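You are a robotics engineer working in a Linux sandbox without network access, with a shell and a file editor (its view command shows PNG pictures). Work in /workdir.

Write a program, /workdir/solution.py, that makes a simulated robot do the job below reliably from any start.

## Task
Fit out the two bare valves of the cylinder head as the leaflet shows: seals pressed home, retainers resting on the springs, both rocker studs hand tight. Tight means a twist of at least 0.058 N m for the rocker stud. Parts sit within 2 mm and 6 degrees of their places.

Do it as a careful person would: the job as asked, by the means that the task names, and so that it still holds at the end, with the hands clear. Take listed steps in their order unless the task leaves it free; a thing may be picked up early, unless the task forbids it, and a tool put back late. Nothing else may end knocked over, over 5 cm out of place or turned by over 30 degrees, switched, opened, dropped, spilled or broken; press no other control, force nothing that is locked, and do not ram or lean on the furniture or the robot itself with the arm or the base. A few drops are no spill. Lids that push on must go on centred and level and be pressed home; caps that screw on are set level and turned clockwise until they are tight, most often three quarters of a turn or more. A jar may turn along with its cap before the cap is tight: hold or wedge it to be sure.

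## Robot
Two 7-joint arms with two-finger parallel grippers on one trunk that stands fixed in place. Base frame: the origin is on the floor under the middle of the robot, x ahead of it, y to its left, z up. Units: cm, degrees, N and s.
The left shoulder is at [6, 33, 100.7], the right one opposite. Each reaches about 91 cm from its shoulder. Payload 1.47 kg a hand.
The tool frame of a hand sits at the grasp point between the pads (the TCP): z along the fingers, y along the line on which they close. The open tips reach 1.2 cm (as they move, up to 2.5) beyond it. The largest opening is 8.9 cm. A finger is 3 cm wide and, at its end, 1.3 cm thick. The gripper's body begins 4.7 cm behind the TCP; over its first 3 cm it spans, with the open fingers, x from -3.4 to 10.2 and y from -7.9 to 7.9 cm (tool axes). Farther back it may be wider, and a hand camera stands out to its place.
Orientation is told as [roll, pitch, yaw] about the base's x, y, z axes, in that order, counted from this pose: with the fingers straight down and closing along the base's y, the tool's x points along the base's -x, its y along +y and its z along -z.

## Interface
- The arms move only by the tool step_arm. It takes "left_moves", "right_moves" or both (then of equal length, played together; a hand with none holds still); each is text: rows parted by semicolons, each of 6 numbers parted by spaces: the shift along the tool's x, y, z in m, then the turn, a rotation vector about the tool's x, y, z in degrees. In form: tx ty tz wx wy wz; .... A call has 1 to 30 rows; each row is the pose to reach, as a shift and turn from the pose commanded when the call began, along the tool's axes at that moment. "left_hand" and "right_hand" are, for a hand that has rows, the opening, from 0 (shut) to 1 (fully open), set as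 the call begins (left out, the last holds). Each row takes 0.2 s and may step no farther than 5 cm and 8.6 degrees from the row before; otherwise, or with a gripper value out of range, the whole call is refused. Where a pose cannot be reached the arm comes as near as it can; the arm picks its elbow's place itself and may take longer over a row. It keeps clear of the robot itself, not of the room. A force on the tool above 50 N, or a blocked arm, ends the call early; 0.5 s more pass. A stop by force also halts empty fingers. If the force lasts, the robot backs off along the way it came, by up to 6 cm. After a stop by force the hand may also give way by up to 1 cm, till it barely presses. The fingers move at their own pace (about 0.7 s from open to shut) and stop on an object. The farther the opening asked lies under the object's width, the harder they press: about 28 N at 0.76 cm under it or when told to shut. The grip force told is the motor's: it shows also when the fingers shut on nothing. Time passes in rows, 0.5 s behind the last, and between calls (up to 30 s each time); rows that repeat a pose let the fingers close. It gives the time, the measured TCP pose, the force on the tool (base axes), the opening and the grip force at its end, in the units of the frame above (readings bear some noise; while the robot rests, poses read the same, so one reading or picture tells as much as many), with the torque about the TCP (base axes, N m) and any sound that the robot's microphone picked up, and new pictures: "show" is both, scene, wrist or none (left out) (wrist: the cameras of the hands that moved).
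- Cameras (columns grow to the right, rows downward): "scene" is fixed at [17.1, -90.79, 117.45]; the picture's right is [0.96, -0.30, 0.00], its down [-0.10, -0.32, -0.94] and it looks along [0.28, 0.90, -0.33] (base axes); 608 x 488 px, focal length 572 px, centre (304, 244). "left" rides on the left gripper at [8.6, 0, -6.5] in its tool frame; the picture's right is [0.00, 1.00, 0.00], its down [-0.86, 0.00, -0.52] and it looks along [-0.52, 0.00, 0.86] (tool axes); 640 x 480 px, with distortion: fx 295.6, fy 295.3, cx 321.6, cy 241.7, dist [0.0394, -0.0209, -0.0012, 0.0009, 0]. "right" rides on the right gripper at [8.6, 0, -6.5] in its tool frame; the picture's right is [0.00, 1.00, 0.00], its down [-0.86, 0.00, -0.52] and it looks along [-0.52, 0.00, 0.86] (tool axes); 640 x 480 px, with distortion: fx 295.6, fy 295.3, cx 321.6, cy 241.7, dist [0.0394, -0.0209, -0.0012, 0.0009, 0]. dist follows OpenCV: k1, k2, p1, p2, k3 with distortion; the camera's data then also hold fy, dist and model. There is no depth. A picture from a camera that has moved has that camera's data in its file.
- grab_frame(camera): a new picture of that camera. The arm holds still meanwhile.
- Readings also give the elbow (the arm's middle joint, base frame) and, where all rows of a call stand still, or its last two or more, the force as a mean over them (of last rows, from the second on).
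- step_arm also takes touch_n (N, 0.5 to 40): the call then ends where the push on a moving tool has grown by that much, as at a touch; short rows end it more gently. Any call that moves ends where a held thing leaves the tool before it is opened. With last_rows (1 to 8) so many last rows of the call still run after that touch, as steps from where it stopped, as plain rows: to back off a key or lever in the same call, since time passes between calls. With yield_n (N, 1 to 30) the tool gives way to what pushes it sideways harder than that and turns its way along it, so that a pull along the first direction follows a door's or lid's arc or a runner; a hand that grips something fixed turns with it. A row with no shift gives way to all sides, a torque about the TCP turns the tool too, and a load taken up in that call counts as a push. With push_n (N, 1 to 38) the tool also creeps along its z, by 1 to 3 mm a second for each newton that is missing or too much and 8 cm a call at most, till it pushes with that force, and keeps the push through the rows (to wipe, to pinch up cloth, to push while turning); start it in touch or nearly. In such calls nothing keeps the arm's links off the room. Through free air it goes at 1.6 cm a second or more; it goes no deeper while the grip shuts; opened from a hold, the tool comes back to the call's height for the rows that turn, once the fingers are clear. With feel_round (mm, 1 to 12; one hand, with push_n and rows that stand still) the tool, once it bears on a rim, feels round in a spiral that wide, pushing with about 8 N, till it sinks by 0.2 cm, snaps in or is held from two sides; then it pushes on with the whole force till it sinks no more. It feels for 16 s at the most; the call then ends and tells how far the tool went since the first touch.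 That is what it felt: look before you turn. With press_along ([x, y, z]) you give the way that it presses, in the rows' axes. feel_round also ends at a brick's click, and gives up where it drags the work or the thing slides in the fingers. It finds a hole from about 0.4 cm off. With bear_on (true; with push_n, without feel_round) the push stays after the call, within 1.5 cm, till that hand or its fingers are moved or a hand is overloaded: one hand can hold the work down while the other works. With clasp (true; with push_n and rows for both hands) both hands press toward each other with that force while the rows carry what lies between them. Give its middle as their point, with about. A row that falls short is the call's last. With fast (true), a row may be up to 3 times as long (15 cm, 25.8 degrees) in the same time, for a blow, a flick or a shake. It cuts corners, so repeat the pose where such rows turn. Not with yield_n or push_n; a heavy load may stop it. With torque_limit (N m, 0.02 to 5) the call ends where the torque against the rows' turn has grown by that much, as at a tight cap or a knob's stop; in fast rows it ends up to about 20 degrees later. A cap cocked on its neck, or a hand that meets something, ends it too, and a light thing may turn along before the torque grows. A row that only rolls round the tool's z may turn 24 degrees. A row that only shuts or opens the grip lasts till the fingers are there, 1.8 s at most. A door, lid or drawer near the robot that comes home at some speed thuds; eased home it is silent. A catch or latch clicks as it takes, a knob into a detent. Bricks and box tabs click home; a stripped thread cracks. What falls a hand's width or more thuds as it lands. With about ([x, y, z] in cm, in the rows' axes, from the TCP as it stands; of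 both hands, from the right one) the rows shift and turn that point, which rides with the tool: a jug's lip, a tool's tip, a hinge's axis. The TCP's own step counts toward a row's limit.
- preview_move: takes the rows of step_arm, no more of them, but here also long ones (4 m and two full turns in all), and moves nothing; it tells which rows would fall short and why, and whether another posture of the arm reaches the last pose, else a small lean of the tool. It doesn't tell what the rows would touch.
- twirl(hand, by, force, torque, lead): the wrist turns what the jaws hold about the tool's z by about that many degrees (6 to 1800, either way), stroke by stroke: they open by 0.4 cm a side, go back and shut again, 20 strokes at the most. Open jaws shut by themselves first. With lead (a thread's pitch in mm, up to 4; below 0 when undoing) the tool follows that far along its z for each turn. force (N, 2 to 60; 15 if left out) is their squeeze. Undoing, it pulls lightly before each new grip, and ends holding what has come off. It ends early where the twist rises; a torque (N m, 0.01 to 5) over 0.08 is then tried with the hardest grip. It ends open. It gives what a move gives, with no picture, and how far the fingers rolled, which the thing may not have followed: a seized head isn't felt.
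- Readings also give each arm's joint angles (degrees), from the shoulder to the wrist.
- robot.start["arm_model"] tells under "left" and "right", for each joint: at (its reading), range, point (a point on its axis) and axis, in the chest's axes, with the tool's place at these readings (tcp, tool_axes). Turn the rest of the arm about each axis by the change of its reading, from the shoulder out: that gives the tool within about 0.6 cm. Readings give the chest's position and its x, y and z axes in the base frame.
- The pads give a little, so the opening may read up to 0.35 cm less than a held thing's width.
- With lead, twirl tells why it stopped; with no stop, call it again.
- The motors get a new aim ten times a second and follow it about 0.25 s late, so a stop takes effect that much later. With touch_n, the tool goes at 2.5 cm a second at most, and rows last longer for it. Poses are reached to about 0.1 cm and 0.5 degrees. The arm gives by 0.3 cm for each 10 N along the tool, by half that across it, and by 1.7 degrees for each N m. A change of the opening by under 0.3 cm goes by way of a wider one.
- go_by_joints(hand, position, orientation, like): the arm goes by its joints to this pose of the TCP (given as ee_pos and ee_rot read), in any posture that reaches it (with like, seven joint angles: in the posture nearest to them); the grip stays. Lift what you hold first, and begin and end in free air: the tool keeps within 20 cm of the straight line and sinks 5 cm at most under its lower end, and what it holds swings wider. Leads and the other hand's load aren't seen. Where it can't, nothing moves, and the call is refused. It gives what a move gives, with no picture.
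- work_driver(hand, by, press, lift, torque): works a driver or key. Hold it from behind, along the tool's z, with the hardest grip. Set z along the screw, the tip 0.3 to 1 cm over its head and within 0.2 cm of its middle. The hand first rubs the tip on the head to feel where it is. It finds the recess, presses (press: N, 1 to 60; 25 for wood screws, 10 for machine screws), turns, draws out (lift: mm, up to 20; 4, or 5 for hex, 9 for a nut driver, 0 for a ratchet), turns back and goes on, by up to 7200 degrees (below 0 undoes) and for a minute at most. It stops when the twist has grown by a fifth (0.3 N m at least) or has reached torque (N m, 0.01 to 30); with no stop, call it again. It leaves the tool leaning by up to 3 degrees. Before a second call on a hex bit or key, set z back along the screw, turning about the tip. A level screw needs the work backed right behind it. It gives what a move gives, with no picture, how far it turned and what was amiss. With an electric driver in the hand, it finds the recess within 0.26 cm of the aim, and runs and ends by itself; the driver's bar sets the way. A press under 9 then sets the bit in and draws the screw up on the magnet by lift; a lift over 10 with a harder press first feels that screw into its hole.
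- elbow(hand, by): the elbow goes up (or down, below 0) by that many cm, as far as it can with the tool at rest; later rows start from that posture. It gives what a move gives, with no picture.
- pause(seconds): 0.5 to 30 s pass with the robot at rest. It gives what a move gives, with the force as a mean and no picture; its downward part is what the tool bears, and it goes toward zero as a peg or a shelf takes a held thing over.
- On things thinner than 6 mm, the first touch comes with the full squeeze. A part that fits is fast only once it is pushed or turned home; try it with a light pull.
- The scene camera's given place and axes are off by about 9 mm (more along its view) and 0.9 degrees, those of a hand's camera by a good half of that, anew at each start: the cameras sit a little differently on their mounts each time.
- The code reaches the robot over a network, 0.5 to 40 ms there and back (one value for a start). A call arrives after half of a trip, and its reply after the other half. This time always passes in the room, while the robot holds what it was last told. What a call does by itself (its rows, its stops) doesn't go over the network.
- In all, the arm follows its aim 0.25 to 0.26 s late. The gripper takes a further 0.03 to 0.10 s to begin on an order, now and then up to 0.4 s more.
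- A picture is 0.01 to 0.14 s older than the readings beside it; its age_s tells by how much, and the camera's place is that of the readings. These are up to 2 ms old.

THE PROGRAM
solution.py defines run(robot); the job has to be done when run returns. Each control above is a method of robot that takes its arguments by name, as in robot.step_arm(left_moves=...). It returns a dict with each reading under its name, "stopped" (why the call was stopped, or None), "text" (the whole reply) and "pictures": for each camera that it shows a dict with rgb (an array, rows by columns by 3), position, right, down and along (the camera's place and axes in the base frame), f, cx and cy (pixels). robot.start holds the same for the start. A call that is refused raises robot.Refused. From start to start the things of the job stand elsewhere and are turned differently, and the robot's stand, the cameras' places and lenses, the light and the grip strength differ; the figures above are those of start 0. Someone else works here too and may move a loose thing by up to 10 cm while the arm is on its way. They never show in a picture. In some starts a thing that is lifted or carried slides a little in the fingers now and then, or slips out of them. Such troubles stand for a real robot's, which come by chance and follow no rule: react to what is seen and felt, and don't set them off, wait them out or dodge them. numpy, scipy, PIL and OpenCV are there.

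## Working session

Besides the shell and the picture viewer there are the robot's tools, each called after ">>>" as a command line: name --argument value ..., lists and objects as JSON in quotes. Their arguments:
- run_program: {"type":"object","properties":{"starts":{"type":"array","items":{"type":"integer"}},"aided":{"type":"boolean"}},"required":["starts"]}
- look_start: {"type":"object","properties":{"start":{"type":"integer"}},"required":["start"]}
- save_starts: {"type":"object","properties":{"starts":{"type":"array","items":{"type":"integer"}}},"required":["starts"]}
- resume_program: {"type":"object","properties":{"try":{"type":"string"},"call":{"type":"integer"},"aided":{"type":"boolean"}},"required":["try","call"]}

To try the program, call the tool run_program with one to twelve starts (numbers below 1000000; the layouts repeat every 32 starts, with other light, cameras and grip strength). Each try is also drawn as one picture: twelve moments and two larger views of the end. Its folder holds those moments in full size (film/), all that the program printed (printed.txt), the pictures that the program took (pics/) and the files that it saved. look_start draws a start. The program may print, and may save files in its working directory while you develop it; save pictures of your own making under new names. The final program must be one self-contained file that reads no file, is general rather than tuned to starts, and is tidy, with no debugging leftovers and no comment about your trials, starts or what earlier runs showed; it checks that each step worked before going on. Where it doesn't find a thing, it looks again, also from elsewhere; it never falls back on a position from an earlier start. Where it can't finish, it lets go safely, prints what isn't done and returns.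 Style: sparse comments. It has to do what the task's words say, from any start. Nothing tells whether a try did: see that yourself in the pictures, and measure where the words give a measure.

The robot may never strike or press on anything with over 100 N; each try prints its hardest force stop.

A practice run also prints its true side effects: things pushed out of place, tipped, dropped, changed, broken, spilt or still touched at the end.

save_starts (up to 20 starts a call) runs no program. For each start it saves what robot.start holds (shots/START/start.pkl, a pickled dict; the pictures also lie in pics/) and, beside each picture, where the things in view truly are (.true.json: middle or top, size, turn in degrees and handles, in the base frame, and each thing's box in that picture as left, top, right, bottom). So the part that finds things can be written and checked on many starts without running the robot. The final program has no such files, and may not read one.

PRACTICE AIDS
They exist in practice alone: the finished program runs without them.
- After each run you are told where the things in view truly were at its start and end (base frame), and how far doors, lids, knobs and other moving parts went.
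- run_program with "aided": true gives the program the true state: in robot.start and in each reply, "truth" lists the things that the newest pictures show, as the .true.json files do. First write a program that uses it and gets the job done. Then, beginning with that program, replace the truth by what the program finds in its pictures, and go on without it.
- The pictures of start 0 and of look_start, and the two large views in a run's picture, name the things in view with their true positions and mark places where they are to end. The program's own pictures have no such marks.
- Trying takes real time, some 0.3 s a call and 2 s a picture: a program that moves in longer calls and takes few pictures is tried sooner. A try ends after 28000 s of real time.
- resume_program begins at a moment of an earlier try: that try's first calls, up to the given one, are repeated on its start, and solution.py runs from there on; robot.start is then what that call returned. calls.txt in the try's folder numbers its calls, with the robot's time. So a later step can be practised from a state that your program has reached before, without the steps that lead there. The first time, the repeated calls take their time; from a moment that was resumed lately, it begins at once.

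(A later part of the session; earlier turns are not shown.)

```bash
cd /workdir; cat src/e_arm.py src/f_plan.py
```

```text
# ---------------------------------------------------------------- arms

class Arm:
    """One arm. Every move starts from the latest reading, so errors do not add up."""

    def __init__(self, robot, side, calibration):
        self.robot, self.side, self.calibration = robot, side, calibration
        self.sign = 1 if side == "left" else -1
        self.model = robot.start["arm_model"][side]
        self.base = np.array(robot.start["chest position"]) + self.model["point"][0]
        self.held = self.taken = self.grip = None
        self.width, self.heard, self.barred = 0.0, "", []
        self.note(robot.start)

    def note(self, reply):
        """Takes in a reply. The joint angles give the TCP with less noise than its own reading."""
        model, side = self.model, self.side
        tcp = np.array(model["tcp"], float)
        for now, then, point, axis in [*zip(reply[side + "_joint angles"], model["at"], model["point"], model["axis"])][::-1]:
            tcp = point + about(np.array(axis), now - then) @ (tcp - point)
        tcp = reply["chest position"] + tcp @ np.array(reply["chest axes"])
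        self.reading = (0.75 * tcp + 0.25 * np.array(reply[side + "_ee_pos"]),
                        Rotation.from_euler("xyz", reply[side + "_ee_rot"], degrees=True).as_matrix() @ DOWN)
        self.reply, self.gap, self.stopped = reply, reply[side + "_finger_gap"], reply.get("stopped") or ""
        self.position, self.axes = self.calibration.to_head(*self.reading)

    def view(self):
        return View(self.reply, self.side, self.reading)

    @property
    def shoulder(self):
        return self.calibration.to_head(self.base)[0]

    def outward(self, position, axes):
        """The yaw at which the camera faces away from the shoulder, mid-range for the wrist."""
        way = position - 24.7 * axes[..., 2] - self.shoulder
        return np.degrees(np.arctan2(way[..., 1], way[..., 0])) + 180

    def twist(self, position, axes):
        yaw = np.degrees(np.arctan2(-axes[..., 1, 0] - axes[..., 0, 1], axes[..., 1, 1] - axes[..., 0, 0]))
        return wrap(yaw - self.outward(position, axes))

    def to_wrist(self, position, axes):
        fingers = axes[..., 2]
        way = position - 24.7 * fingers - self.shoulder
        return way - 7.6 * unit(way - fingers * np.sum(way * fingers, -1, keepdims=True))

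    def effort(self, position, axes):
        """Nil in the middle of the arm's range, endless beyond it; the elbow is taken to be up."""
        way = self.to_wrist(position, axes)
        stretch, ahead = norm(way), unit(way)
        up, sag = unit(Z - ahead * ahead[..., 2:]), np.arccos(np.minimum(stretch / 71, 1))[..., None]
        forearm, under = ahead * np.cos(sag) - up * np.sin(sag), -ahead * np.sin(sag) - up * np.cos(sag)
        bend, twist = np.sum(axes[..., 2] * under, -1), self.twist(position, axes)
        roll = np.degrees(np.arctan2(*[np.sum(forearm * axes[..., k], -1) for k in (1, 0)]))
        twist = np.maximum(np.abs(twist), np.abs(twist + wrap(roll - twist)) - 5)
        out = (stretch > 64.2) | (stretch < 19) | (twist > 155) | (bend < -0.3)
        for spot, barred in self.barred:
            out = out | (norm(position - spot) < 8) & ((axes * barred).sum((-1, -2)) > 2.7)
        inward = -self.sign * unit(way[..., :2])[..., 1]
        return np.where(out, np.inf, ramp(stretch, 61, 64) ** 2 + ramp(-stretch, -30, -19) ** 2 + 2 * ramp(-bend, -0.35, 0.3) ** 2
                        + ramp(inward, 0.82, 0.97) ** 2 + 0.5 * (np.maximum(twist - 70, 0) / 70) ** 3)

    def path(self, start, end, pace=4.5, turn_pace=8.0):
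        """Poses from one pose to another; the wrist turns the way that its range allows."""
        twists = [self.twist(*start), self.twist(*end)]
        wrist = self.sign * self.reply[self.side + "_joint angles"][6]
        for k, (position, axes) in enumerate((start, end)):
            if abs(wrist - twists[k]) > 250 and np.trace(axes.T @ self.axes) > 2.9:
                twists[k] += np.copysign(360, wrist)
        yaws = np.array(twists) + [self.outward(*start), self.outward(*end)]
        turned = np.hypot(yaws[1] - yaws[0], angle(start[1][:, 2], end[1][:, 2]))
        count = int(np.ceil(max(norm(end[0] - start[0]) / pace, turned / turn_pace, 1)))
        while True:
            poses = [(start[0] + t * (end[0] - start[0]),
                      frame_of(-unit((1 - t) * start[1][:, 2] + t * end[1][:, 2]))
                      @ hand_axes((1 - t) * yaws[0] + t * yaws[1], 0)) for t in np.linspace(0, 1, count + 1)]
            if all(np.trace(a[1].T @ b[1]) > 1 + 2 * np.cos(np.radians(turn_pace + 0.2)) for a, b in zip(poses, poses[1:])):
                return poses[1:]
            count += 1

    def rows(self, poses):
        rows, last = [], np.zeros(3)
        for position, axes in poses:
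            vector = Rotation.from_matrix(self.axes.T @ axes).as_rotvec(degrees=True)
            last = min((vector + k * unit(vector) for k in (0, -360, 360)), key=lambda option: norm(option - last))
            rows.append(" ".join(f"{v:.5f}" for v in (*(position - self.position) @ self.axes / 100, *last)))
        return ";".join(rows)

    def step(self, poses, gap=None, **options):
        options[self.side + "_moves"] = self.rows(poses)
        if gap is not None:
            options[self.side + "_hand"] = float(np.clip(gap / 8.9, 0, 1))
        try:
            self.note(self.robot.step_arm(**options))
        except self.robot.Refused as refusal:
            raise Trouble(f"a move was refused: {refusal}") from None
        self.heard += str(self.reply.get("heard", ""))
        if self.held and (self.gap < self.width - 0.6 or "left the tool" in self.stopped):
            name, self.held = self.held.shape.name, None
            raise Lost(f"the {name} slipped from the fingers")

    @property
    def pose(self):
        return self.position, self.axes

    @property
    def load(self):
        """The held part where it is now."""
        return self.held.moved(*self.pose)

    def go(self, *stops, gap=None, look=False, pace=4.5, **options):
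        """Moves through the poses, or until a touch that comes twice; with look, returns the picture taken at the last one."""
        stops, touch = list(stops), np.inf
        while stops:
            poses, ends = [], []
            for start, end in zip([self.pose] + stops, stops):
                poses += self.path(start, end, pace)
                ends.append(len(poses))
            count = min(len(poses), 21)
            shown = look and count == len(poses)
            self.step(poses[:count] + poses[-1:] * shown, gap, **options, **{"show": "wrist"} if shown else {})
            position, axes = poses[count - 1]
            if self.stopped and "touch_n" in options or "left the tool" in self.stopped:
                if norm(self.position - touch) < 0.4 or "limit" in self.stopped:
                    return None
                touch, count = self.position, int(re.search(r"row (\d+)", self.stopped)[1]) - 1
            elif self.stopped or norm(self.position - position) > 1.3 or np.trace(axes.T @ self.axes) < 2.99:
                if "touch_n" in options:
                    return None
                if self.stopped:
                    raise Trouble(f"the {self.side} arm was held up: {self.stopped}")
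                raise Short(f"the {self.side} arm fell short")
            stops = [stop for stop, end in zip(stops, ends) if end > count]
        if look:
            view = self.view()
            view.holes = self.calibration.place(view)
            self.position, self.axes = view.tool
            return view

    def shift(self, way, **options):
        return self.go((self.position + way, self.axes), **options)

    def settle(self, position, axes):
        """Goes to the pose until a touch, and again while it is off; tells how far off it remains."""
        for _ in range(3):
            self.go((position, axes), touch_n=3, pace=0.3)
            if self.stopped or np.abs(self.position - position).max() < 0.11:
                break
        return norm(self.position - position)

    def reaches(self, stops):
        """Asks the robot whether the arm can go through these poses."""
        poses = [pose for start, end in zip([self.pose] + stops, stops) for pose in self.path(start, end, 25, 50)]
        try:
            text = self.robot.preview_move(**{self.side + "_moves": self.rows(poses)})["text"]
            if "fall short" in text: log(text[:200])  #DEV
            return "fall short" not in text
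        except self.robot.Refused:
            return True

    def pulled_in(self, positions, axes, limit):
        """The positions, drawn toward the shoulder where the arm would have to stretch beyond the limit."""
        for _ in range(4):
            excess = np.maximum(norm(self.to_wrist(positions, axes)) - limit, 0)
            positions = positions + unit((self.shoulder - positions) * [1, 1, 0]) * excess[..., None]
        return positions

    def over(self, start, end, parts, held=None):
        """The stops on a low way from pose to pose that keeps the hand, and what it holds, clear of everything."""
        points = np.r_[finger_points(self.gap, 1), BODY, held.place(held.shape.faces) if held else BODY[:1]]
        direct, axes = map(np.array, zip(start, *self.path(start, end, 2.2, 8)))
        grid = self.pulled_in(direct + np.arange(0, 25, 1.5)[:, None, None] * Z, axes, 63.4)
        grid[0, [0, -1]] = start[0], end[0]
        free = np.array([np.minimum(clearance(world, parts), world[..., 2] - TABLE - 5).min(1)
                         for world in (row[:, None] + points @ axes.swapaxes(1, 2) for row in grid)])
        needs = np.minimum(*[free[0, k] + 0.15 * norm(grid - direct[k]) - 0.1 for k in (0, -1)])
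        tight = free < np.clip(needs, 0.6, 2.5)
        levels = np.minimum(np.logical_or.accumulate(tight[::-1]).sum(0), len(grid) - 1)
        corners = [0]
        while (k := corners[-1]) < len(levels) - 1:
            slopes = (levels[k + 1:] - levels[k]) / np.arange(1, len(levels) - k)
            corners.append(len(levels) - 1 - slopes[::-1].argmax())
        return [(grid[levels[k], k], axes[k]) for k in corners if levels[k]] + [end]

    def eye_at(self, eye, yaw, tilt):
        """The pose that brings the camera there, or as near as the arm reaches."""
        axes = hand_axes(yaw, tilt)
        return self.pulled_in(eye - axes @ self.calibration.mount(self.side)[0], axes, 62.5), axes

    def parked(self):
        spot = self.shoulder + [32, 34 * self.sign, 4]
        return spot, hand_axes(self.outward(spot, DOWN) + np.clip(self.twist(*self.pose), -120, 120), 0)

    @property
    def wound(self):
        """Whether the shoulder or the wrist has swung over into a posture that has little range left."""
        _, second, third, _, fifth, sixth, _ = self.reply[self.side + "_joint angles"]
        return abs(third) > (90 if second < 0 else 140) or abs(fifth) > 125 or sixth < -35

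    def ease(self):
        """Raises an elbow that has drifted aside."""
        if 35 < abs(self.reply[self.side + "_joint angles"][2]) < 90:
            with suppress(self.robot.Refused):
                self.note(self.robot.elbow(hand=self.side, by=20))

    def unwind(self):
        """Goes by the joints to the parking place, in a posture with range to spare."""
        spot, turned = self.parked()[0], about(Z, self.calibration.state[3] * 180 / np.pi)
        position = self.reading[0] + turned @ (spot - self.position)
        rotation = Rotation.from_matrix(turned @ hand_axes(self.outward(spot, DOWN), 0) @ DOWN)
        log('unwind', self.side, self.reply[self.side + '_joint angles'])  #DEV
        with suppress(self.robot.Refused):
            self.note(self.robot.go_by_joints(hand=self.side, position=list(position), like=[-45, 20, 0, 90, 0, 70, 0],
                                              orientation=list(rotation.as_euler("xyz", degrees=True))))
        log('   ->', self.reply[self.side + '_joint angles'], self.stopped)  #DEV


# ---------------------------------------------------------------- planning

def box(*spans):
    """Points on the edges and the near face of a box on the hand; the last span counts back from the TCP."""
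    grid = np.stack(np.meshgrid(*[np.linspace(a, b, 2 + int((b - a) / 1.6)) for a, b in spans]), -1).reshape(-1, 3)
    ends = (grid == grid.min(0)) | (grid == grid.max(0))
    return grid[(ends.sum(1) > 1) | (grid[:, 2] == spans[2][0])] * [1, 1, -1]


# A finger's edges, from its tip up to its heel: half its width, how far out from the pad, how far from the tip.
FINGER = ([(1.5, out, 0) for out in (0, 0.5, 1.05)] + [(1.5, out, h) for out in (0, 1.3) for h in (0.4, 1, 1.6, 2.3, 3)]
          + [(1.78, out, h) for out in (0.2, 1.8) for h in (3.6, 4.6, 5.8)] + [(1.78, 1, 3.6)]
          + [(0.9, 2.4, 4.1), (0.9, 3, 4.1), (0.9, 3.6, 4.1), (0.9, 3.9, 4.5), (0.9, 3.9, 5.5), (0.9, 3.7, 6.6)])
# The gripper's body, its plug, the camera with its stalk, and the wrist.
BODY = np.concatenate([box((-2.6, 3), (-5.2, 5.2), (4.7, 15)), box((-5.5, -3.4), (-1.7, 1.7), (8, 12)),
                       box((8.4, 10.2), (-1.3, 1.3), (6.1, 9.8)), box((3, 11.1), (-1.3, 1.3), (7.7, 10)),
                       ring(4.5, -16, 12)[0], ring(6, -22, 12)[0]])
SPINS = np.array([about(Z, yaw) for yaw in range(0, 360, 10)])
TILTS = (0, 6, 12, 18, 25, 32, 38, 45, 52, 58, 75, 90, 105, 114, 122, 135, 142, 148, 165, 180)
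RISE = 6.0


def finger_points(gap, spacing=0.5):
    """Points on both fingers, in the tool's frame."""
    return finger_outline(spacing) + np.outer(np.sign(finger_outline(spacing)[:, 1]), Y) * gap / 2 + tip_reach(gap) * Z


@cache
def finger_outline(spacing):
    return np.array([(x, side * (out + 1e-6), -height) for half, out, height in FINGER for side in (-1, 1)
                     for x in np.linspace(-half, half, 1 + round(2 * half / spacing / (1 + (height > 2) / 2)))])


def hand_room(position, axes, gap, parts, whole=True):
    """How much room each point of the hand, or of its fingertips, has beyond what it needs. Poses may be stacked."""
    points = finger_points(gap)
    needs = 0.03 + 0.05 * (tip_reach(gap) - points[:, 2])
    if whole:
        points, needs = np.r_[points, BODY], np.r_[needs, np.full(len(BODY), 0.45)]
    else:
        points, needs = points[needs < 0.09], needs[needs < 0.09]
    return clearance(position[..., None, :] + points @ np.swapaxes(axes, -1, -2), parts) - needs


def tightness(room):
    return np.inf if room.min() < 0 else 0.7 * np.exp(-room.min() / 0.35) + 0.02 * np.exp(-room / 0.5).sum() ** 0.7


def along(way):
    """Offsets along a way, and on upward from its end."""
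    legs = [np.linspace(a, b, 1 + int(norm(b - a) / 1.1), endpoint=False) for a, b in zip(way, way[1:])]
    return np.concatenate(legs + [way[-1] + np.outer([0, 2, 4.5, 8, 12], Z)])


class Grip:
    """How a part sits in the hand: the tilt between their axes, and where on the pads its hold lies."""

    def __init__(self, shape, hold, tilt, depth, shift, yaw=0):
        height, self.width, low, high = hold
        self.tilt, self.axes = tilt, hand_axes(yaw, tilt)
        tip = shape.anchor + Z * height + self.axes @ [shift, 0, depth]
        self.position = tip - self.axes[:, 2] * tip_reach(self.width)
        self.cost = np.inf
        fingers = self.position + finger_points(self.width + 0.25, 0.25) @ self.axes.T
        for aside in (0, -0.3, 0.3) if shape.distance(fingers).min() > 0.1 else ():
            band = (shape.anchor + Z * np.linspace(low, high, 40)[:, None] + aside * X - tip) @ self.axes
            depths = -band[(np.abs(band[:, 0]) < 1.4) & (band[:, 2] < 0), 2]
            share = min(len(depths) / 40 * (high - low) / min(high - low, 1.4), 1)
            if share > 0.25:
                self.cost = min(self.cost, 4 * (1 - share) + 3 * (1 - min(depths.max() / 0.5, 1)) + 10 * abs(aside)
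                                + 0.4 * abs(shift) + 0.3 * shape.holds.index(hold) / min(high - low, 1) + min(abs(tilt), 45) / 60)

    @classmethod
    def endwise(cls, shape, depth, shift):
        """A grip on the two ends of a part that lies on its side."""
        grip = cls.__new__(cls)
        grip.tilt, grip.width, grip.axes, grip.cost = 90, shape.height, about(X, 90), 3 + abs(shift) - depth
        grip.position = shape.middle + grip.axes @ [shift, 0, depth - tip_reach(shape.height)]
        return grip

    @staticmethod
    @cache
    def all(shape):
        low, high = (60, 130) if shape.height < 1.3 else (150, 190)
        tilts = [tilt for tilt in sorted({*TILTS, *np.negative(TILTS)}) if not low < abs(tilt) < high]
        depths = (-0.3, -0.13, 0.03, 0.16, 0.3, 0.5) if shape.height < 2 else (0.03, 0.3, 0.55, 0.9)
        shifts = (0, -0.5, 0.5, -1, 1) + (-1.35, 1.35) * (shape.height < 2 and shape.round)
        ways = list(product(shape.holds, tilts, depths, shifts, (0,) if shape.round else (0, 180)))
        for hold, tilt, shift in product(shape.holds, tilts, shifts) if shape.height < 1 else ():
            sine, cosine = np.sin(np.radians(tilt)), np.cos(np.radians(tilt))
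            height = hold[0] if cosine > 0 else shape.height - hold[0]
            to_ground = (height - 0.05 + shift * sine * np.sign(cosine) - 1.5 * abs(sine)) / abs(cosine)
            ways.append((hold, tilt, min(to_ground, 0.6), shift))
        grips = [Grip(shape, *way) for way in ways]
        grips += [Grip.endwise(shape, *way) for way in product((0.3, 0.6), shifts) if shape.height > 1.3]
        return sorted((grip for grip in grips if grip.cost < np.inf), key=lambda grip: grip.cost)

    def pose(self, part, spin):
        axes = part.axes @ spin
        return part.position + axes @ self.position, axes @ self.axes


# A way is a list of offsets from the hand's pose at the part: one for the open hand, one for it with the part.
Access = namedtuple("Access", "cost spin gap empty laden")
Target = namedtuple("Target", "part drop cost final")
Carry = namedtuple("Carry", "cost arm part grip pick target place")


class Planner:
    """Finds the grip and the arm with which a part can be taken and put somewhere else."""

    def __init__(self, arms, others, active):
        self.arms, self.others, self.active, self.known = arms, others, active, {}

    def access(self, part, grip, arm, drop=None):
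        """The best way for the arm to pick the part up or, given the drop that is allowed, to put it down."""
        key = part, grip, drop
            spins = SPINS if part.shape.round else SPINS[:1]
            positions, axes = grip.pose(part, spins)
            positions = positions + Z * (drop or 0)
            costs = (angle(axes[..., 2], -Z) / 45) ** 2
            costs[costs > (3.2 if (drop or 0) > 1 else 2.1)] = np.inf
            for gap, whole in ((grip.width, False), (grip.width + 0.7, False), (grip.width + 0.7, True)):
                if (free := costs < np.inf).any():
                    room = hand_room(positions[free], axes[free], gap, self.others, whole)
                    costs[free] += np.where(room.min(1) < 0, np.inf, 0)
            self.known[key] = spins, positions, axes, costs, {}
        spins, positions, axes, costs, ways = self.known[key]
        costs = costs + arm.effort(positions, axes)
        best = None
        for k in np.argsort(costs):
            if costs[k] >= (best.cost - 0.3 if best else np.inf):
                break
            if k not in ways:
                ways[k] = self.ways(part, grip, positions[k], axes[k], drop is None)
            if ways[k]:
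                cost, gap, empty, laden = ways[k]
                cost += costs[k] + arm.effort(positions[k] + [empty[-1], laden[-1]] + 0.5 * Z, axes[k]).max()
                if cost < (best.cost if best else np.inf):
                    best = Access(cost, spins[k], gap, empty, laden)
        return best

    def ways(self, part, grip, position, axes, picking):
        """The opening and the ways in and out that leave the hand and the part room, with their cost."""
        ways = [np.array([0 * Z, RISE * Z])]
        back = -axes[:, 2]
        if picking and back[2] < 0.97:
            for side, lift, slant in product((0, -5, 5), (0.3, 2.2), (back, unit(back - 0.6 * Z))):
                ways.append(np.cumsum([0 * Z, 0.2 * Z, side * Y, (lift - 0.2) * Z, (RISE - lift) * slant], 0))
        best = (np.inf,)
        for (k, way), spare in product(enumerate(ways[:5]), (1.3, 0.7)):
            cost = 0.3 * (k > 0) + (spare < 1) * (0.6 if picking else 0.2)
            if cost < best[0] - 0.3:
                cost += tightness(hand_room(position + along(way), axes, grip.width + spare, self.others))
                best = min(best, (cost, grip.width + spare, way), key=lambda option: option[0])
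        body = part.place(part.shape.faces)
        for way in [best[2]] + ways if best[0] < np.inf else ():
            room = clearance(body + along(way)[:, None], self.others).min(1)
            if not picking or (room.min() > min(room[0], 0.2) - 0.05 and room[-6:].min() > min(room[0] + 0.1, 0.2) - 0.05
                               and hand_room(position + along(way), axes, grip.width, self.others).min() > 0):
                return *best, way
        return None

    def carry(self, part, targets):
        """The best carry to any of the targets; a weak grip counts for more on the way to a final place."""
        best, bound = None, np.inf
        for grip in Grip.all(part.shape):
            if grip.cost > bound:
                break
            for arm in self.arms:
                pick = self.access(part, grip, arm)
                for target in targets if pick else ():
                    if place := self.access(target.part, grip, arm, target.drop):
                        cost = (grip.cost + 2 * target.final * max(grip.cost - 2.5, 0) + pick.cost + place.cost
                                + target.cost + 0.3 * (arm is not self.active))
                        if cost < (best.cost if best else np.inf):
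                            best = Carry(cost, arm, part, grip, pick, target, place)
                            bound = min(bound, cost - 1.2, grip.cost + 1.5 + target.cost)
        return best

    def spots(self):
        """Places on the open table, far from the parts: two before the rack and one beside it."""
        spots = np.array([(-24, y, TABLE + 1) for y in range(-24, 25, 2)], float)
        room = np.min([norm(spots - part.middle) for part in self.others] + [np.full(len(spots), 9)], 0)
        room -= np.abs(spots[:, 1] - 5) / 30
        first = spots[room.argmax()]
        return first[:2], spots[np.where(np.abs(spots[:, 1] - first[1]) < 10, -9, room).argmax(), :2], (-16, 39)

    def rests(self, shape):
        """Poses in which a part may be put down for a new grip."""
        ways = [(0, [0] if shape.round else [0, 90, 270], 0.1, 0)]
        if shape is not SHIM:
            ways.append((90, range(0, 360, 45), 0.7, 1) if shape.height > 1.3 else (180, [0], 0.1, 0))
        return [Target(resting(shape, *spot, lean, heading), drop, cost, False)
                for lean, headings, drop, cost in ways for spot in self.spots() for heading in headings]

    def tips(self, shape):
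        """Poses just over the table from which a flat part falls onto its right side."""
        return [Target(resting(shape, *spot, lean, heading), drop, (lean - 66) / 3 + 2 * drop, False)
                for spot in self.spots() for heading in range(0, 360, 45) for lean, drop in ((72, 1.3), (76, 1.3), (76, 1.8))]

    def route(self, part, targets):
        """The first carry on the way to one of the targets: straight there, or by way of the table."""
        def cheapest(carries):
            return min(filter(None, carries), key=lambda carry: carry.cost, default=None)

        if overturned := part.shape in (SEAT, RETAINER) and part.lean > 110:
            targets = self.tips(part.shape)
        starts = [part]
        if part.shape in (SHIM, SPRING):
            starts = [p for p in (part, Part.around(part.shape, part.middle, part.axes @ about(X, 180))) if p.lean < 125]
        best = cheapest(self.carry(start, targets) for start in starts)
        if best and best.cost < 8 + 9 * overturned:
            return best
        # A small part that lies awkwardly can also be taken askew.
        askew = [Part.around(part.shape, part.middle, about(Z, yaw) @ part.axes)
                 for yaw in (-28, -14, 14, 28) if part.shape is SEAL and 45 < part.lean < 135]
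        rests, found = self.rests(part.shape), []
        for group in (starts, askew):
            for rest in rests:
                first = cheapest(self.carry(start, [rest]) for start in group)
                if first and (second := self.carry(rest.part, targets) if targets else first):
                    found.append(first._replace(cost=first.cost + second.cost))
                    if rest.cost == 0 or len(found) > 3:
                        break
            if found or best:
                break
        return cheapest(found + [best])
```

```bash
cd /workdir; sed -n 1,300p src/g_job.py
```

```text
# ---------------------------------------------------------------- the job

LEFT, RIGHT = VALVES.values()
THREAD, LEAD = 1.1, 0.19
TIGHT, TWIST_MARGIN = 0.058, 0.045
# The parts in their places, in the leaflet's order; the studs as they stand before they are screwed in.
GOALS = [Part(shape, place) for shape, *place in [
    (SHIM, 0, LEFT, 0), (PLATE, STUD_X, (LEFT + RIGHT) / 2, BOSS_TOP),
    (SEAT, 0, LEFT, 0.15), (SEAT, 0, RIGHT, 0), (STUD, STUD_X, LEFT, 2.15), (STUD, STUD_X, RIGHT, 2.15),
    (SEAL, 0, LEFT, 1.05), (SEAL, 0, RIGHT, 1.05), (SPRING, 0, LEFT, 0.32), (SPRING, 0, RIGHT, 0.17),
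    (RETAINER, 0, LEFT, 4.92), (RETAINER, 0, RIGHT, 4.77)]]
STEPS = [*product(["fit"], GOALS[:6]), *product(["screw in", "tighten"], GOALS[4:6]), *product(["fit"], GOALS[6:])]
# For each shape: the height at which it first meets something on its way down, how far above its place
# it may stop and still be past every rim for sure, and the score at which it counts as seen there.
Entry = namedtuple("Entry", "height slack score")
ENTRY = {SHIM: Entry(STEM_TOP, 1.2, 0.7), PLATE: Entry(BOSS_TOP + 0.3, 0.3, 0.35), SEAT: Entry(STEM_TOP, 0.45, 0.85),
         STUD: Entry(2.5, -9, 0.22), SEAL: Entry(STEM_TOP, 2.0, 0.55), SPRING: Entry(STEM_TOP, 0.3, 0.42),
         RETAINER: Entry(5.4, 0.22, 0.53)}


def label(goal):
    side = "left" if goal.position[1] > LEFT - 1 else "right"
    return goal.shape.name if goal.shape in (SHIM, PLATE) else f"{side} {goal.shape.name}"


def hand_pose(held, axes, goal):
    """The hand's pose, near these axes, that brings the held part to the goal."""
    if held.shape.round:
        frame = frame_of(axes @ held.axes[:, 2])
        axes = frame @ frame_of(goal.axes[:, 2] @ frame) @ frame.T @ axes
    else:
        axes = goal.axes @ held.axes.T
    return goal.position - axes @ held.position, axes


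def misplacement(part, goal):
    """How far the part is off sideways; for the plate, at the worse of its holes."""
    points = np.outer([0] if part.shape.round else [-2.37, 2.37], Y)
    return norm((part.place(points) - goal.place(points))[:, :2]).max()


class Job:
    def __init__(self, robot):
        self.robot, self.calibration = robot, Calibration(np.zeros(4), [])
        self.arms = [Arm(robot, side, self.calibration) for side in SIDES]
        self.active, self.loose, self.fitted, self.done = None, [], {}, set()
        self.surveys, self.fresh, self.unsure = 0, False, True

    @property
    def todo(self):
        return [step for step in STEPS if step not in self.done]

    def others(self, part=None):
        return [other for other in [*self.loose, *self.fitted.values()] if other is not part]

    def use(self, arm):
        """Gets the other arm out of this one's way, and this one into a good posture."""
        if self.active is not arm or arm.wound:
            self.park()
            self.active = arm
            arm.note(arm.reply)
        arm.ease()

    def travel(self, arm, pose, **options):
        for _ in range(2):
            self.use(arm)
            view = arm.go(*arm.over(arm.pose, pose, self.others(), arm.held), **options)
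            if arm.held or not arm.wound:
                break
        return view

    def park(self):
        if arm := self.active:
            try:
                arm.go(*arm.over(arm.pose, arm.parked(), self.others(), arm.held))
            except Short:
                arm.shift(Z * max(16 - arm.position[2], 0.1), touch_n=8)
            if arm.wound or norm(arm.position - arm.parked()[0]) > 8:
                arm.unwind()
            arm.ease()
        self.active = None

    # ------------------------------------------------------------ looking

    def locate(self):
        """Finds the head in the first pictures, or else from high above the bench."""
        for tilt in (None, 35, 50, 20):
            for arm in self.arms if tilt else ():
                arm.go((np.array([45, 20 * arm.sign, 115]), hand_axes(-20 * arm.sign, tilt - 20)), look=True)
            views = [arm.view() for arm in self.arms]
            found = sorted(((find_head(view), view) for view in views), key=lambda pair: -pair[0][0])
            if found[0][0][0] > 4:
                calibration = Calibration(found[0][0][1:], views)
                if max([calibration.place(view) for _, view in found]) > 4:
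                    break
        else:
            raise Trouble("the cylinder head was not found")
        self.calibration, self.active = calibration, self.arms[0]
        for arm in self.arms:
            arm.calibration = calibration
            arm.note(arm.reply)

    def survey(self):
        """Looks over the bench with both hands and finds the loose parts; each survey looks from new places."""
        offset = np.array([(0, 0, 0), (-2, 4, -2), (2, -5, 1), (0, 2, 3)][self.surveys % 4])
        self.surveys += 1
        views = []
        for arm in sorted(self.arms, key=lambda arm: (arm is self.active) == (self.surveys == 1)):
            s = arm.sign
            poses = [arm.eye_at(offset + (x, y * s, z), yaw * s, tilt) for x, y, z, yaw, tilt in [
                (-20, -6, 15, 90, 12), (-20, 15, 15, 90, 12), (-6, 9, 21, 130, 35), (-6, 5, 21, 230, 35),
                (-23, 12, 15, -90, 12), (-23, 33, 15, -90, 12)]]
            for pose in poses[::-1] if arm.twist(*arm.pose) * s > 0 else poses:
                try:
                    views.append(self.travel(arm, pose, gap=8.9, look=True))
                except Trouble as trouble:
                    print(trouble)
        for view in views:
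            self.calibration.place(view, learn=False)
        sights = [Sight(view) for view in views]
        self.loose, self.fresh, self.unsure = [], True, False
        self.recheck(sights)
        for deck in (False, True):
            for goal in [goal for verb, goal in self.todo if verb == "fit" and goal not in self.fitted][:2] if deck else ():
                if self.missing(goal.shape):
                    self.take_stock(goal, sights)
            wanted = [shape for shape in (SHIM, SEAL, SEAT, PLATE, SPRING, STUD, RETAINER) if self.missing(shape)]
            search = wanted and Search(sights, deck)
            for shape in wanted:
                found = search.find(shape, self.missing(shape), self.others())
                self.loose += [part for part in found if part.score > (1 + 0.2 * deck) * shape.sure]
        log('survey', [v.holes for v in views], np.round(self.calibration.state[:3], 2), ' '.join('%s%.2f' % (p.shape.name[-4:], p.score) for p in self.loose))  #DEV
        record_survey(views, self)  #DEV

    def missing(self, shape):
        return sum(goal.shape is shape for goal in GOALS) - sum(part.shape is shape for part in self.others())

    def feel_height(self):
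        """Touches the table at a free spot, as the pictures leave its height a millimetre unsure."""
        arm, spot = self.active, np.r_[Planner(self.arms, self.loose, self.active).spots()[0], TABLE]
        self.travel(arm, (spot + 9 * Z, hand_axes(arm.outward(spot, DOWN) + 90 * arm.sign, 0)), gap=0)
        arm.go((spot + (tip_reach(0) + 0.8) * Z, arm.axes), touch_n=2)
        arm.shift(-1.5 * Z, touch_n=2, pace=0.1)
        log('felt', bool(arm.stopped), round(arm.reading[0][2] - tip_reach(0) - TABLE, 2), round(self.calibration.state[2], 2))  #DEV
        if arm.stopped and abs(arm.position[2] - tip_reach(0) - TABLE) < 0.6:
            self.calibration.felt_height(arm.reading[0][2] - tip_reach(0) - TABLE)
        arm.shift(7 * Z)

    def sharpen(self, part, view):
        """The loose part as a close view shows it; the parts round it must be where they were, too."""
        sight, others, shape = Sight(view), self.others(part), part.shape
        for other in self.loose if not self.fresh else ():
            if other is not part and sight.shows(other.place(other.shape.faces) + 0.3 * Z, self.others(other)).mean() > 0.9:
                if fit(other, [sight], (0.2, 0.2, 0.05, 1, 1, 1), self.others(other), stages=2).score < 0.35 * other.shape.sure:
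                    raise Lost(f"a {other.shape.name} is not where it was")
        if not sight.model(part, others):
            return part
        tilt = 5 if shape.height < 1 else 3 if 3 < part.lean < 177 else 0.3
        spin = 3 if shape is PLATE or 45 < part.lean < 135 else 0
        seen = likeliest(fit(part, [sight], (play, play, 0.03, tilt, tilt, spin), others) for play in (0.15, 0.45))
        record('pick', view, part, others, seen)  #DEV
        if seen.score < 0.6 * shape.sure and seen.edge_score < 0.3:
            raise Lost(f"the {shape.name} is not where it was")
        return settled(seen)

    def look_at_load(self, arm, pose, doubt=False):
        """Moves to the pose and sees how the part sits in the fingers: as it was taken, or after a slide."""
        view = arm.go(pose, look=True)
        sights, others, load = [Sight(view)], self.others(), arm.taken.moved(*arm.pose)
        shape = load.shape
        seen = fit(load, sights, (0.12, 0.04, 0.05, 0.4, 2 if shape.height < 1 else 0.6, 0.3), others, arm.axes)
        play = (0.12, 0.05, 0.2, 0.4, 0.6, 0) if shape is STUD and not doubt else (0.25, 0.05, 0.2, 1, 5, 1)
        slid = likeliest(fit(Part(shape, load.position - drop * Z, load.axes), sights, play, others, arm.axes)
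                         for drop in (0, 0.45, 0.9))
        record('held', view, load, others, seen)  #DEV
        if slid.score > seen.score + (0.02 if doubt else 0.06):
            log('SLID %.2f' % slid.score, np.round(slid.middle - load.middle, 2), round(slid.lean))  #DEV
            seen = slid
        arm.held = seen.within(*arm.pose)

    def inspect(self, goal, sights):
        """The part at this place as the sights show it, if there is one, and whether it sits right."""
        shape = goal.shape
        others = [part for part in self.others() if part.shape is not shape or misplacement(part, goal) > 1]
        if shape is PLATE:
            seen = likeliest(fit(goal, sights, (play, play, 0.02, 0.5, 0.5, 10 * play), others) for play in (0.15, 0.45))
        else:
            seen = fit(goal, sights, (0.05, 0.05, 0.1, 1.5, 1.5, 0), others)
        if shape not in (PLATE, STUD):
            high = likeliest(fit(Part(shape, goal.position + lift * Z), sights, (0.1, 0.1, 0.2, 6, 6, 0), others)
                             for lift in np.arange(0.35, ENTRY[shape].height - goal.position[2] + 0.4, 0.6))
            seen = high if high.score > seen.score + 0.06 else seen
        record('placed', sights[0].view, goal, others, seen)  #DEV
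        if seen.score < ENTRY[shape].score:
            return None, False
        slack = 0.27 if shape is PLATE else 0.2
        return seen, misplacement(seen, goal) < slack and seen.position[2] < goal.position[2] + 0.25 and seen.lean < 6

    def take_stock(self, goal, sights, sure=False):
        """Notes the part at this place as fitted or as loose; tells whether there is one."""
        seen, right = self.inspect(goal, sights)
        if right or sure:
            self.fitted[goal] = Part(goal.shape, goal.position)
        elif seen:
            self.loose.append(seen)
        return bool(seen or sure)

    def recheck(self, sights):
        """Reopens the steps whose parts lie open to knocks and have left their places."""
        stacks = [[goal for goal in GOALS if goal in self.fitted and not norm(goal.position[:2] - [0, y])] for y in (LEFT, RIGHT)]
        studs = [goal for goal in GOALS[4:6] if goal in self.fitted and ("screw in", goal) not in self.done]
        gone = [goal for goal in [stack[-1] for stack in stacks if stack] + studs if not self.inspect(self.fitted[goal], sights)[0]]
        if GOALS[1] in self.fitted and GOALS[5] not in self.fitted and not self.inspect(GOALS[1], sights)[1]:
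            gone += [GOALS[1], *studs]
        for goal in set(gone):
            log('REOPEN', label(goal))  #DEV
            del self.fitted[goal]
            self.done.discard(("fit", goal))

    # ------------------------------------------------------------ handling

    def plan(self, parts, targets=()):
        """The first of the parts that can be carried toward a target, or else aside, and its carry."""
        for part in parts:
            planner = Planner(self.arms, self.others(part), self.active)
            for _ in range(8):
                carry = planner.route(part, targets)
                if not carry:
                    break
                log('plan', describe(carry))  #DEV
                if self.in_reach(part, carry):
                    return part, carry
        return None

    def in_reach(self, part, carry):
        """Asks the robot about the carry, and bars the pose that it cannot reach."""
        arm, grip = carry.arm, carry.grip
        self.use(arm)
        pick, place = grip.pose(carry.part, carry.pick.spin), grip.pose(carry.target.part, carry.place.spin)
        before, after, above = [(pose[0] + way[-1], pose[1]) for pose, way in (
            (pick, carry.pick.empty), (pick, carry.pick.laden), (place, carry.place.laden))]
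        first = arm.over(arm.pose, before, self.others()) + [pick, after]
        if arm.reaches(first + arm.over(after, above, self.others(part), carry.part.within(*pick)) + [place]):
            return True
        arm.barred.append(place if arm.reaches(first) else pick)
        return False

    def pick(self, part, carry):
        arm, grip, access = carry.arm, carry.grip, carry.pick
        position, axes = grip.pose(carry.part, access.spin)
        seen = self.sharpen(part, self.travel(arm, (position + access.empty[-1], axes), gap=access.gap, look=True))
        self.loose[self.loose.index(part)], self.fresh = seen, False
        taken = carry.part.within(part.position, part.axes).moved(seen.position, seen.axes)
        position, axes = hand_pose(carry.part.within(position, axes), axes, taken)
        way = [(position + offset, axes) for offset in access.empty[:0:-1]]
        arm.go(*way[1:], (position + access.empty[1] * min(1, 1.2 / norm(access.empty[1])), axes), touch_n=3)
        if not arm.stopped:
            flat = part.shape.height < 1 and hand_room(position, axes, grip.width, (), False).min() < 0.1
            arm.settle(position - 0.4 * flat * Z, axes)
        log('pick off', np.round(arm.position - position, 2), bool(arm.stopped))  #DEV
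        if norm(arm.position - position) > 0.55:
            arm.go(*[pose for pose in way[::-1] if pose[0][2] > arm.position[2]], touch_n=6)
            arm.barred.append((position, axes))
            raise Lost(f"the fingers met something on their way to the {part.shape.name}")
        arm.step([arm.pose], gap=0)
        log('grip %.2f/%.2f' % (arm.gap, grip.width), arm.reply[arm.side + '_finger_force'], arm.reply[arm.side + '_force'])  #DEV
        if not -0.45 < arm.gap - grip.width < 0.5:
            arm.step([arm.pose], gap=access.gap)
            arm.go(*way[::-1], touch_n=6)
            raise Lost(f"the fingers missed the {part.shape.name}")
        arm.held = arm.taken = taken.within(*arm.pose)
        arm.held.position[1] -= arm.held.middle[1]
        arm.width, arm.grip = arm.gap, grip
        self.loose.remove(seen)
        way = [(position + offset, axes) for offset in access.laden[1:]]
        try:
            arm.go(*way, pace=2)
        except Lost:
            arm.go(*[pose for pose in way if pose[0][2] > arm.position[2]], touch_n=6)
            raise

    def release(self, arm, gap):
        arm.held = None
        arm.step([arm.pose], gap=gap)

    def put_down(self, arm, target, place):
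        """Lowers the held part onto the table; one that is to tip over is let go just above it."""
        rest = target.part
        position, axes = hand_pose(arm.held, arm.grip.pose(rest, place.spin)[1], rest)
        self.travel(arm, (position + (target.drop + 2) * Z, axes))
        if target.drop > 1:
            arm.go((position + (target.drop - 0.4) * Z, axes), touch_n=2)
            self.unsure = True
        else:
            self.look_at_load(arm, (position + 2 * Z, axes))
            position, axes = hand_pose(arm.held, axes, rest)
            arm.go((position + 0.8 * Z, axes), (position - 0.5 * Z, axes), touch_n=2)
            self.loose.append(Part(rest.shape, np.r_[arm.load.position[:2], rest.position[2]], rest.axes))
        log('put down', np.round(arm.load.position - rest.position, 2), truth_near(arm.load, rest))  #DEV
        self.release(arm, place.gap)
```

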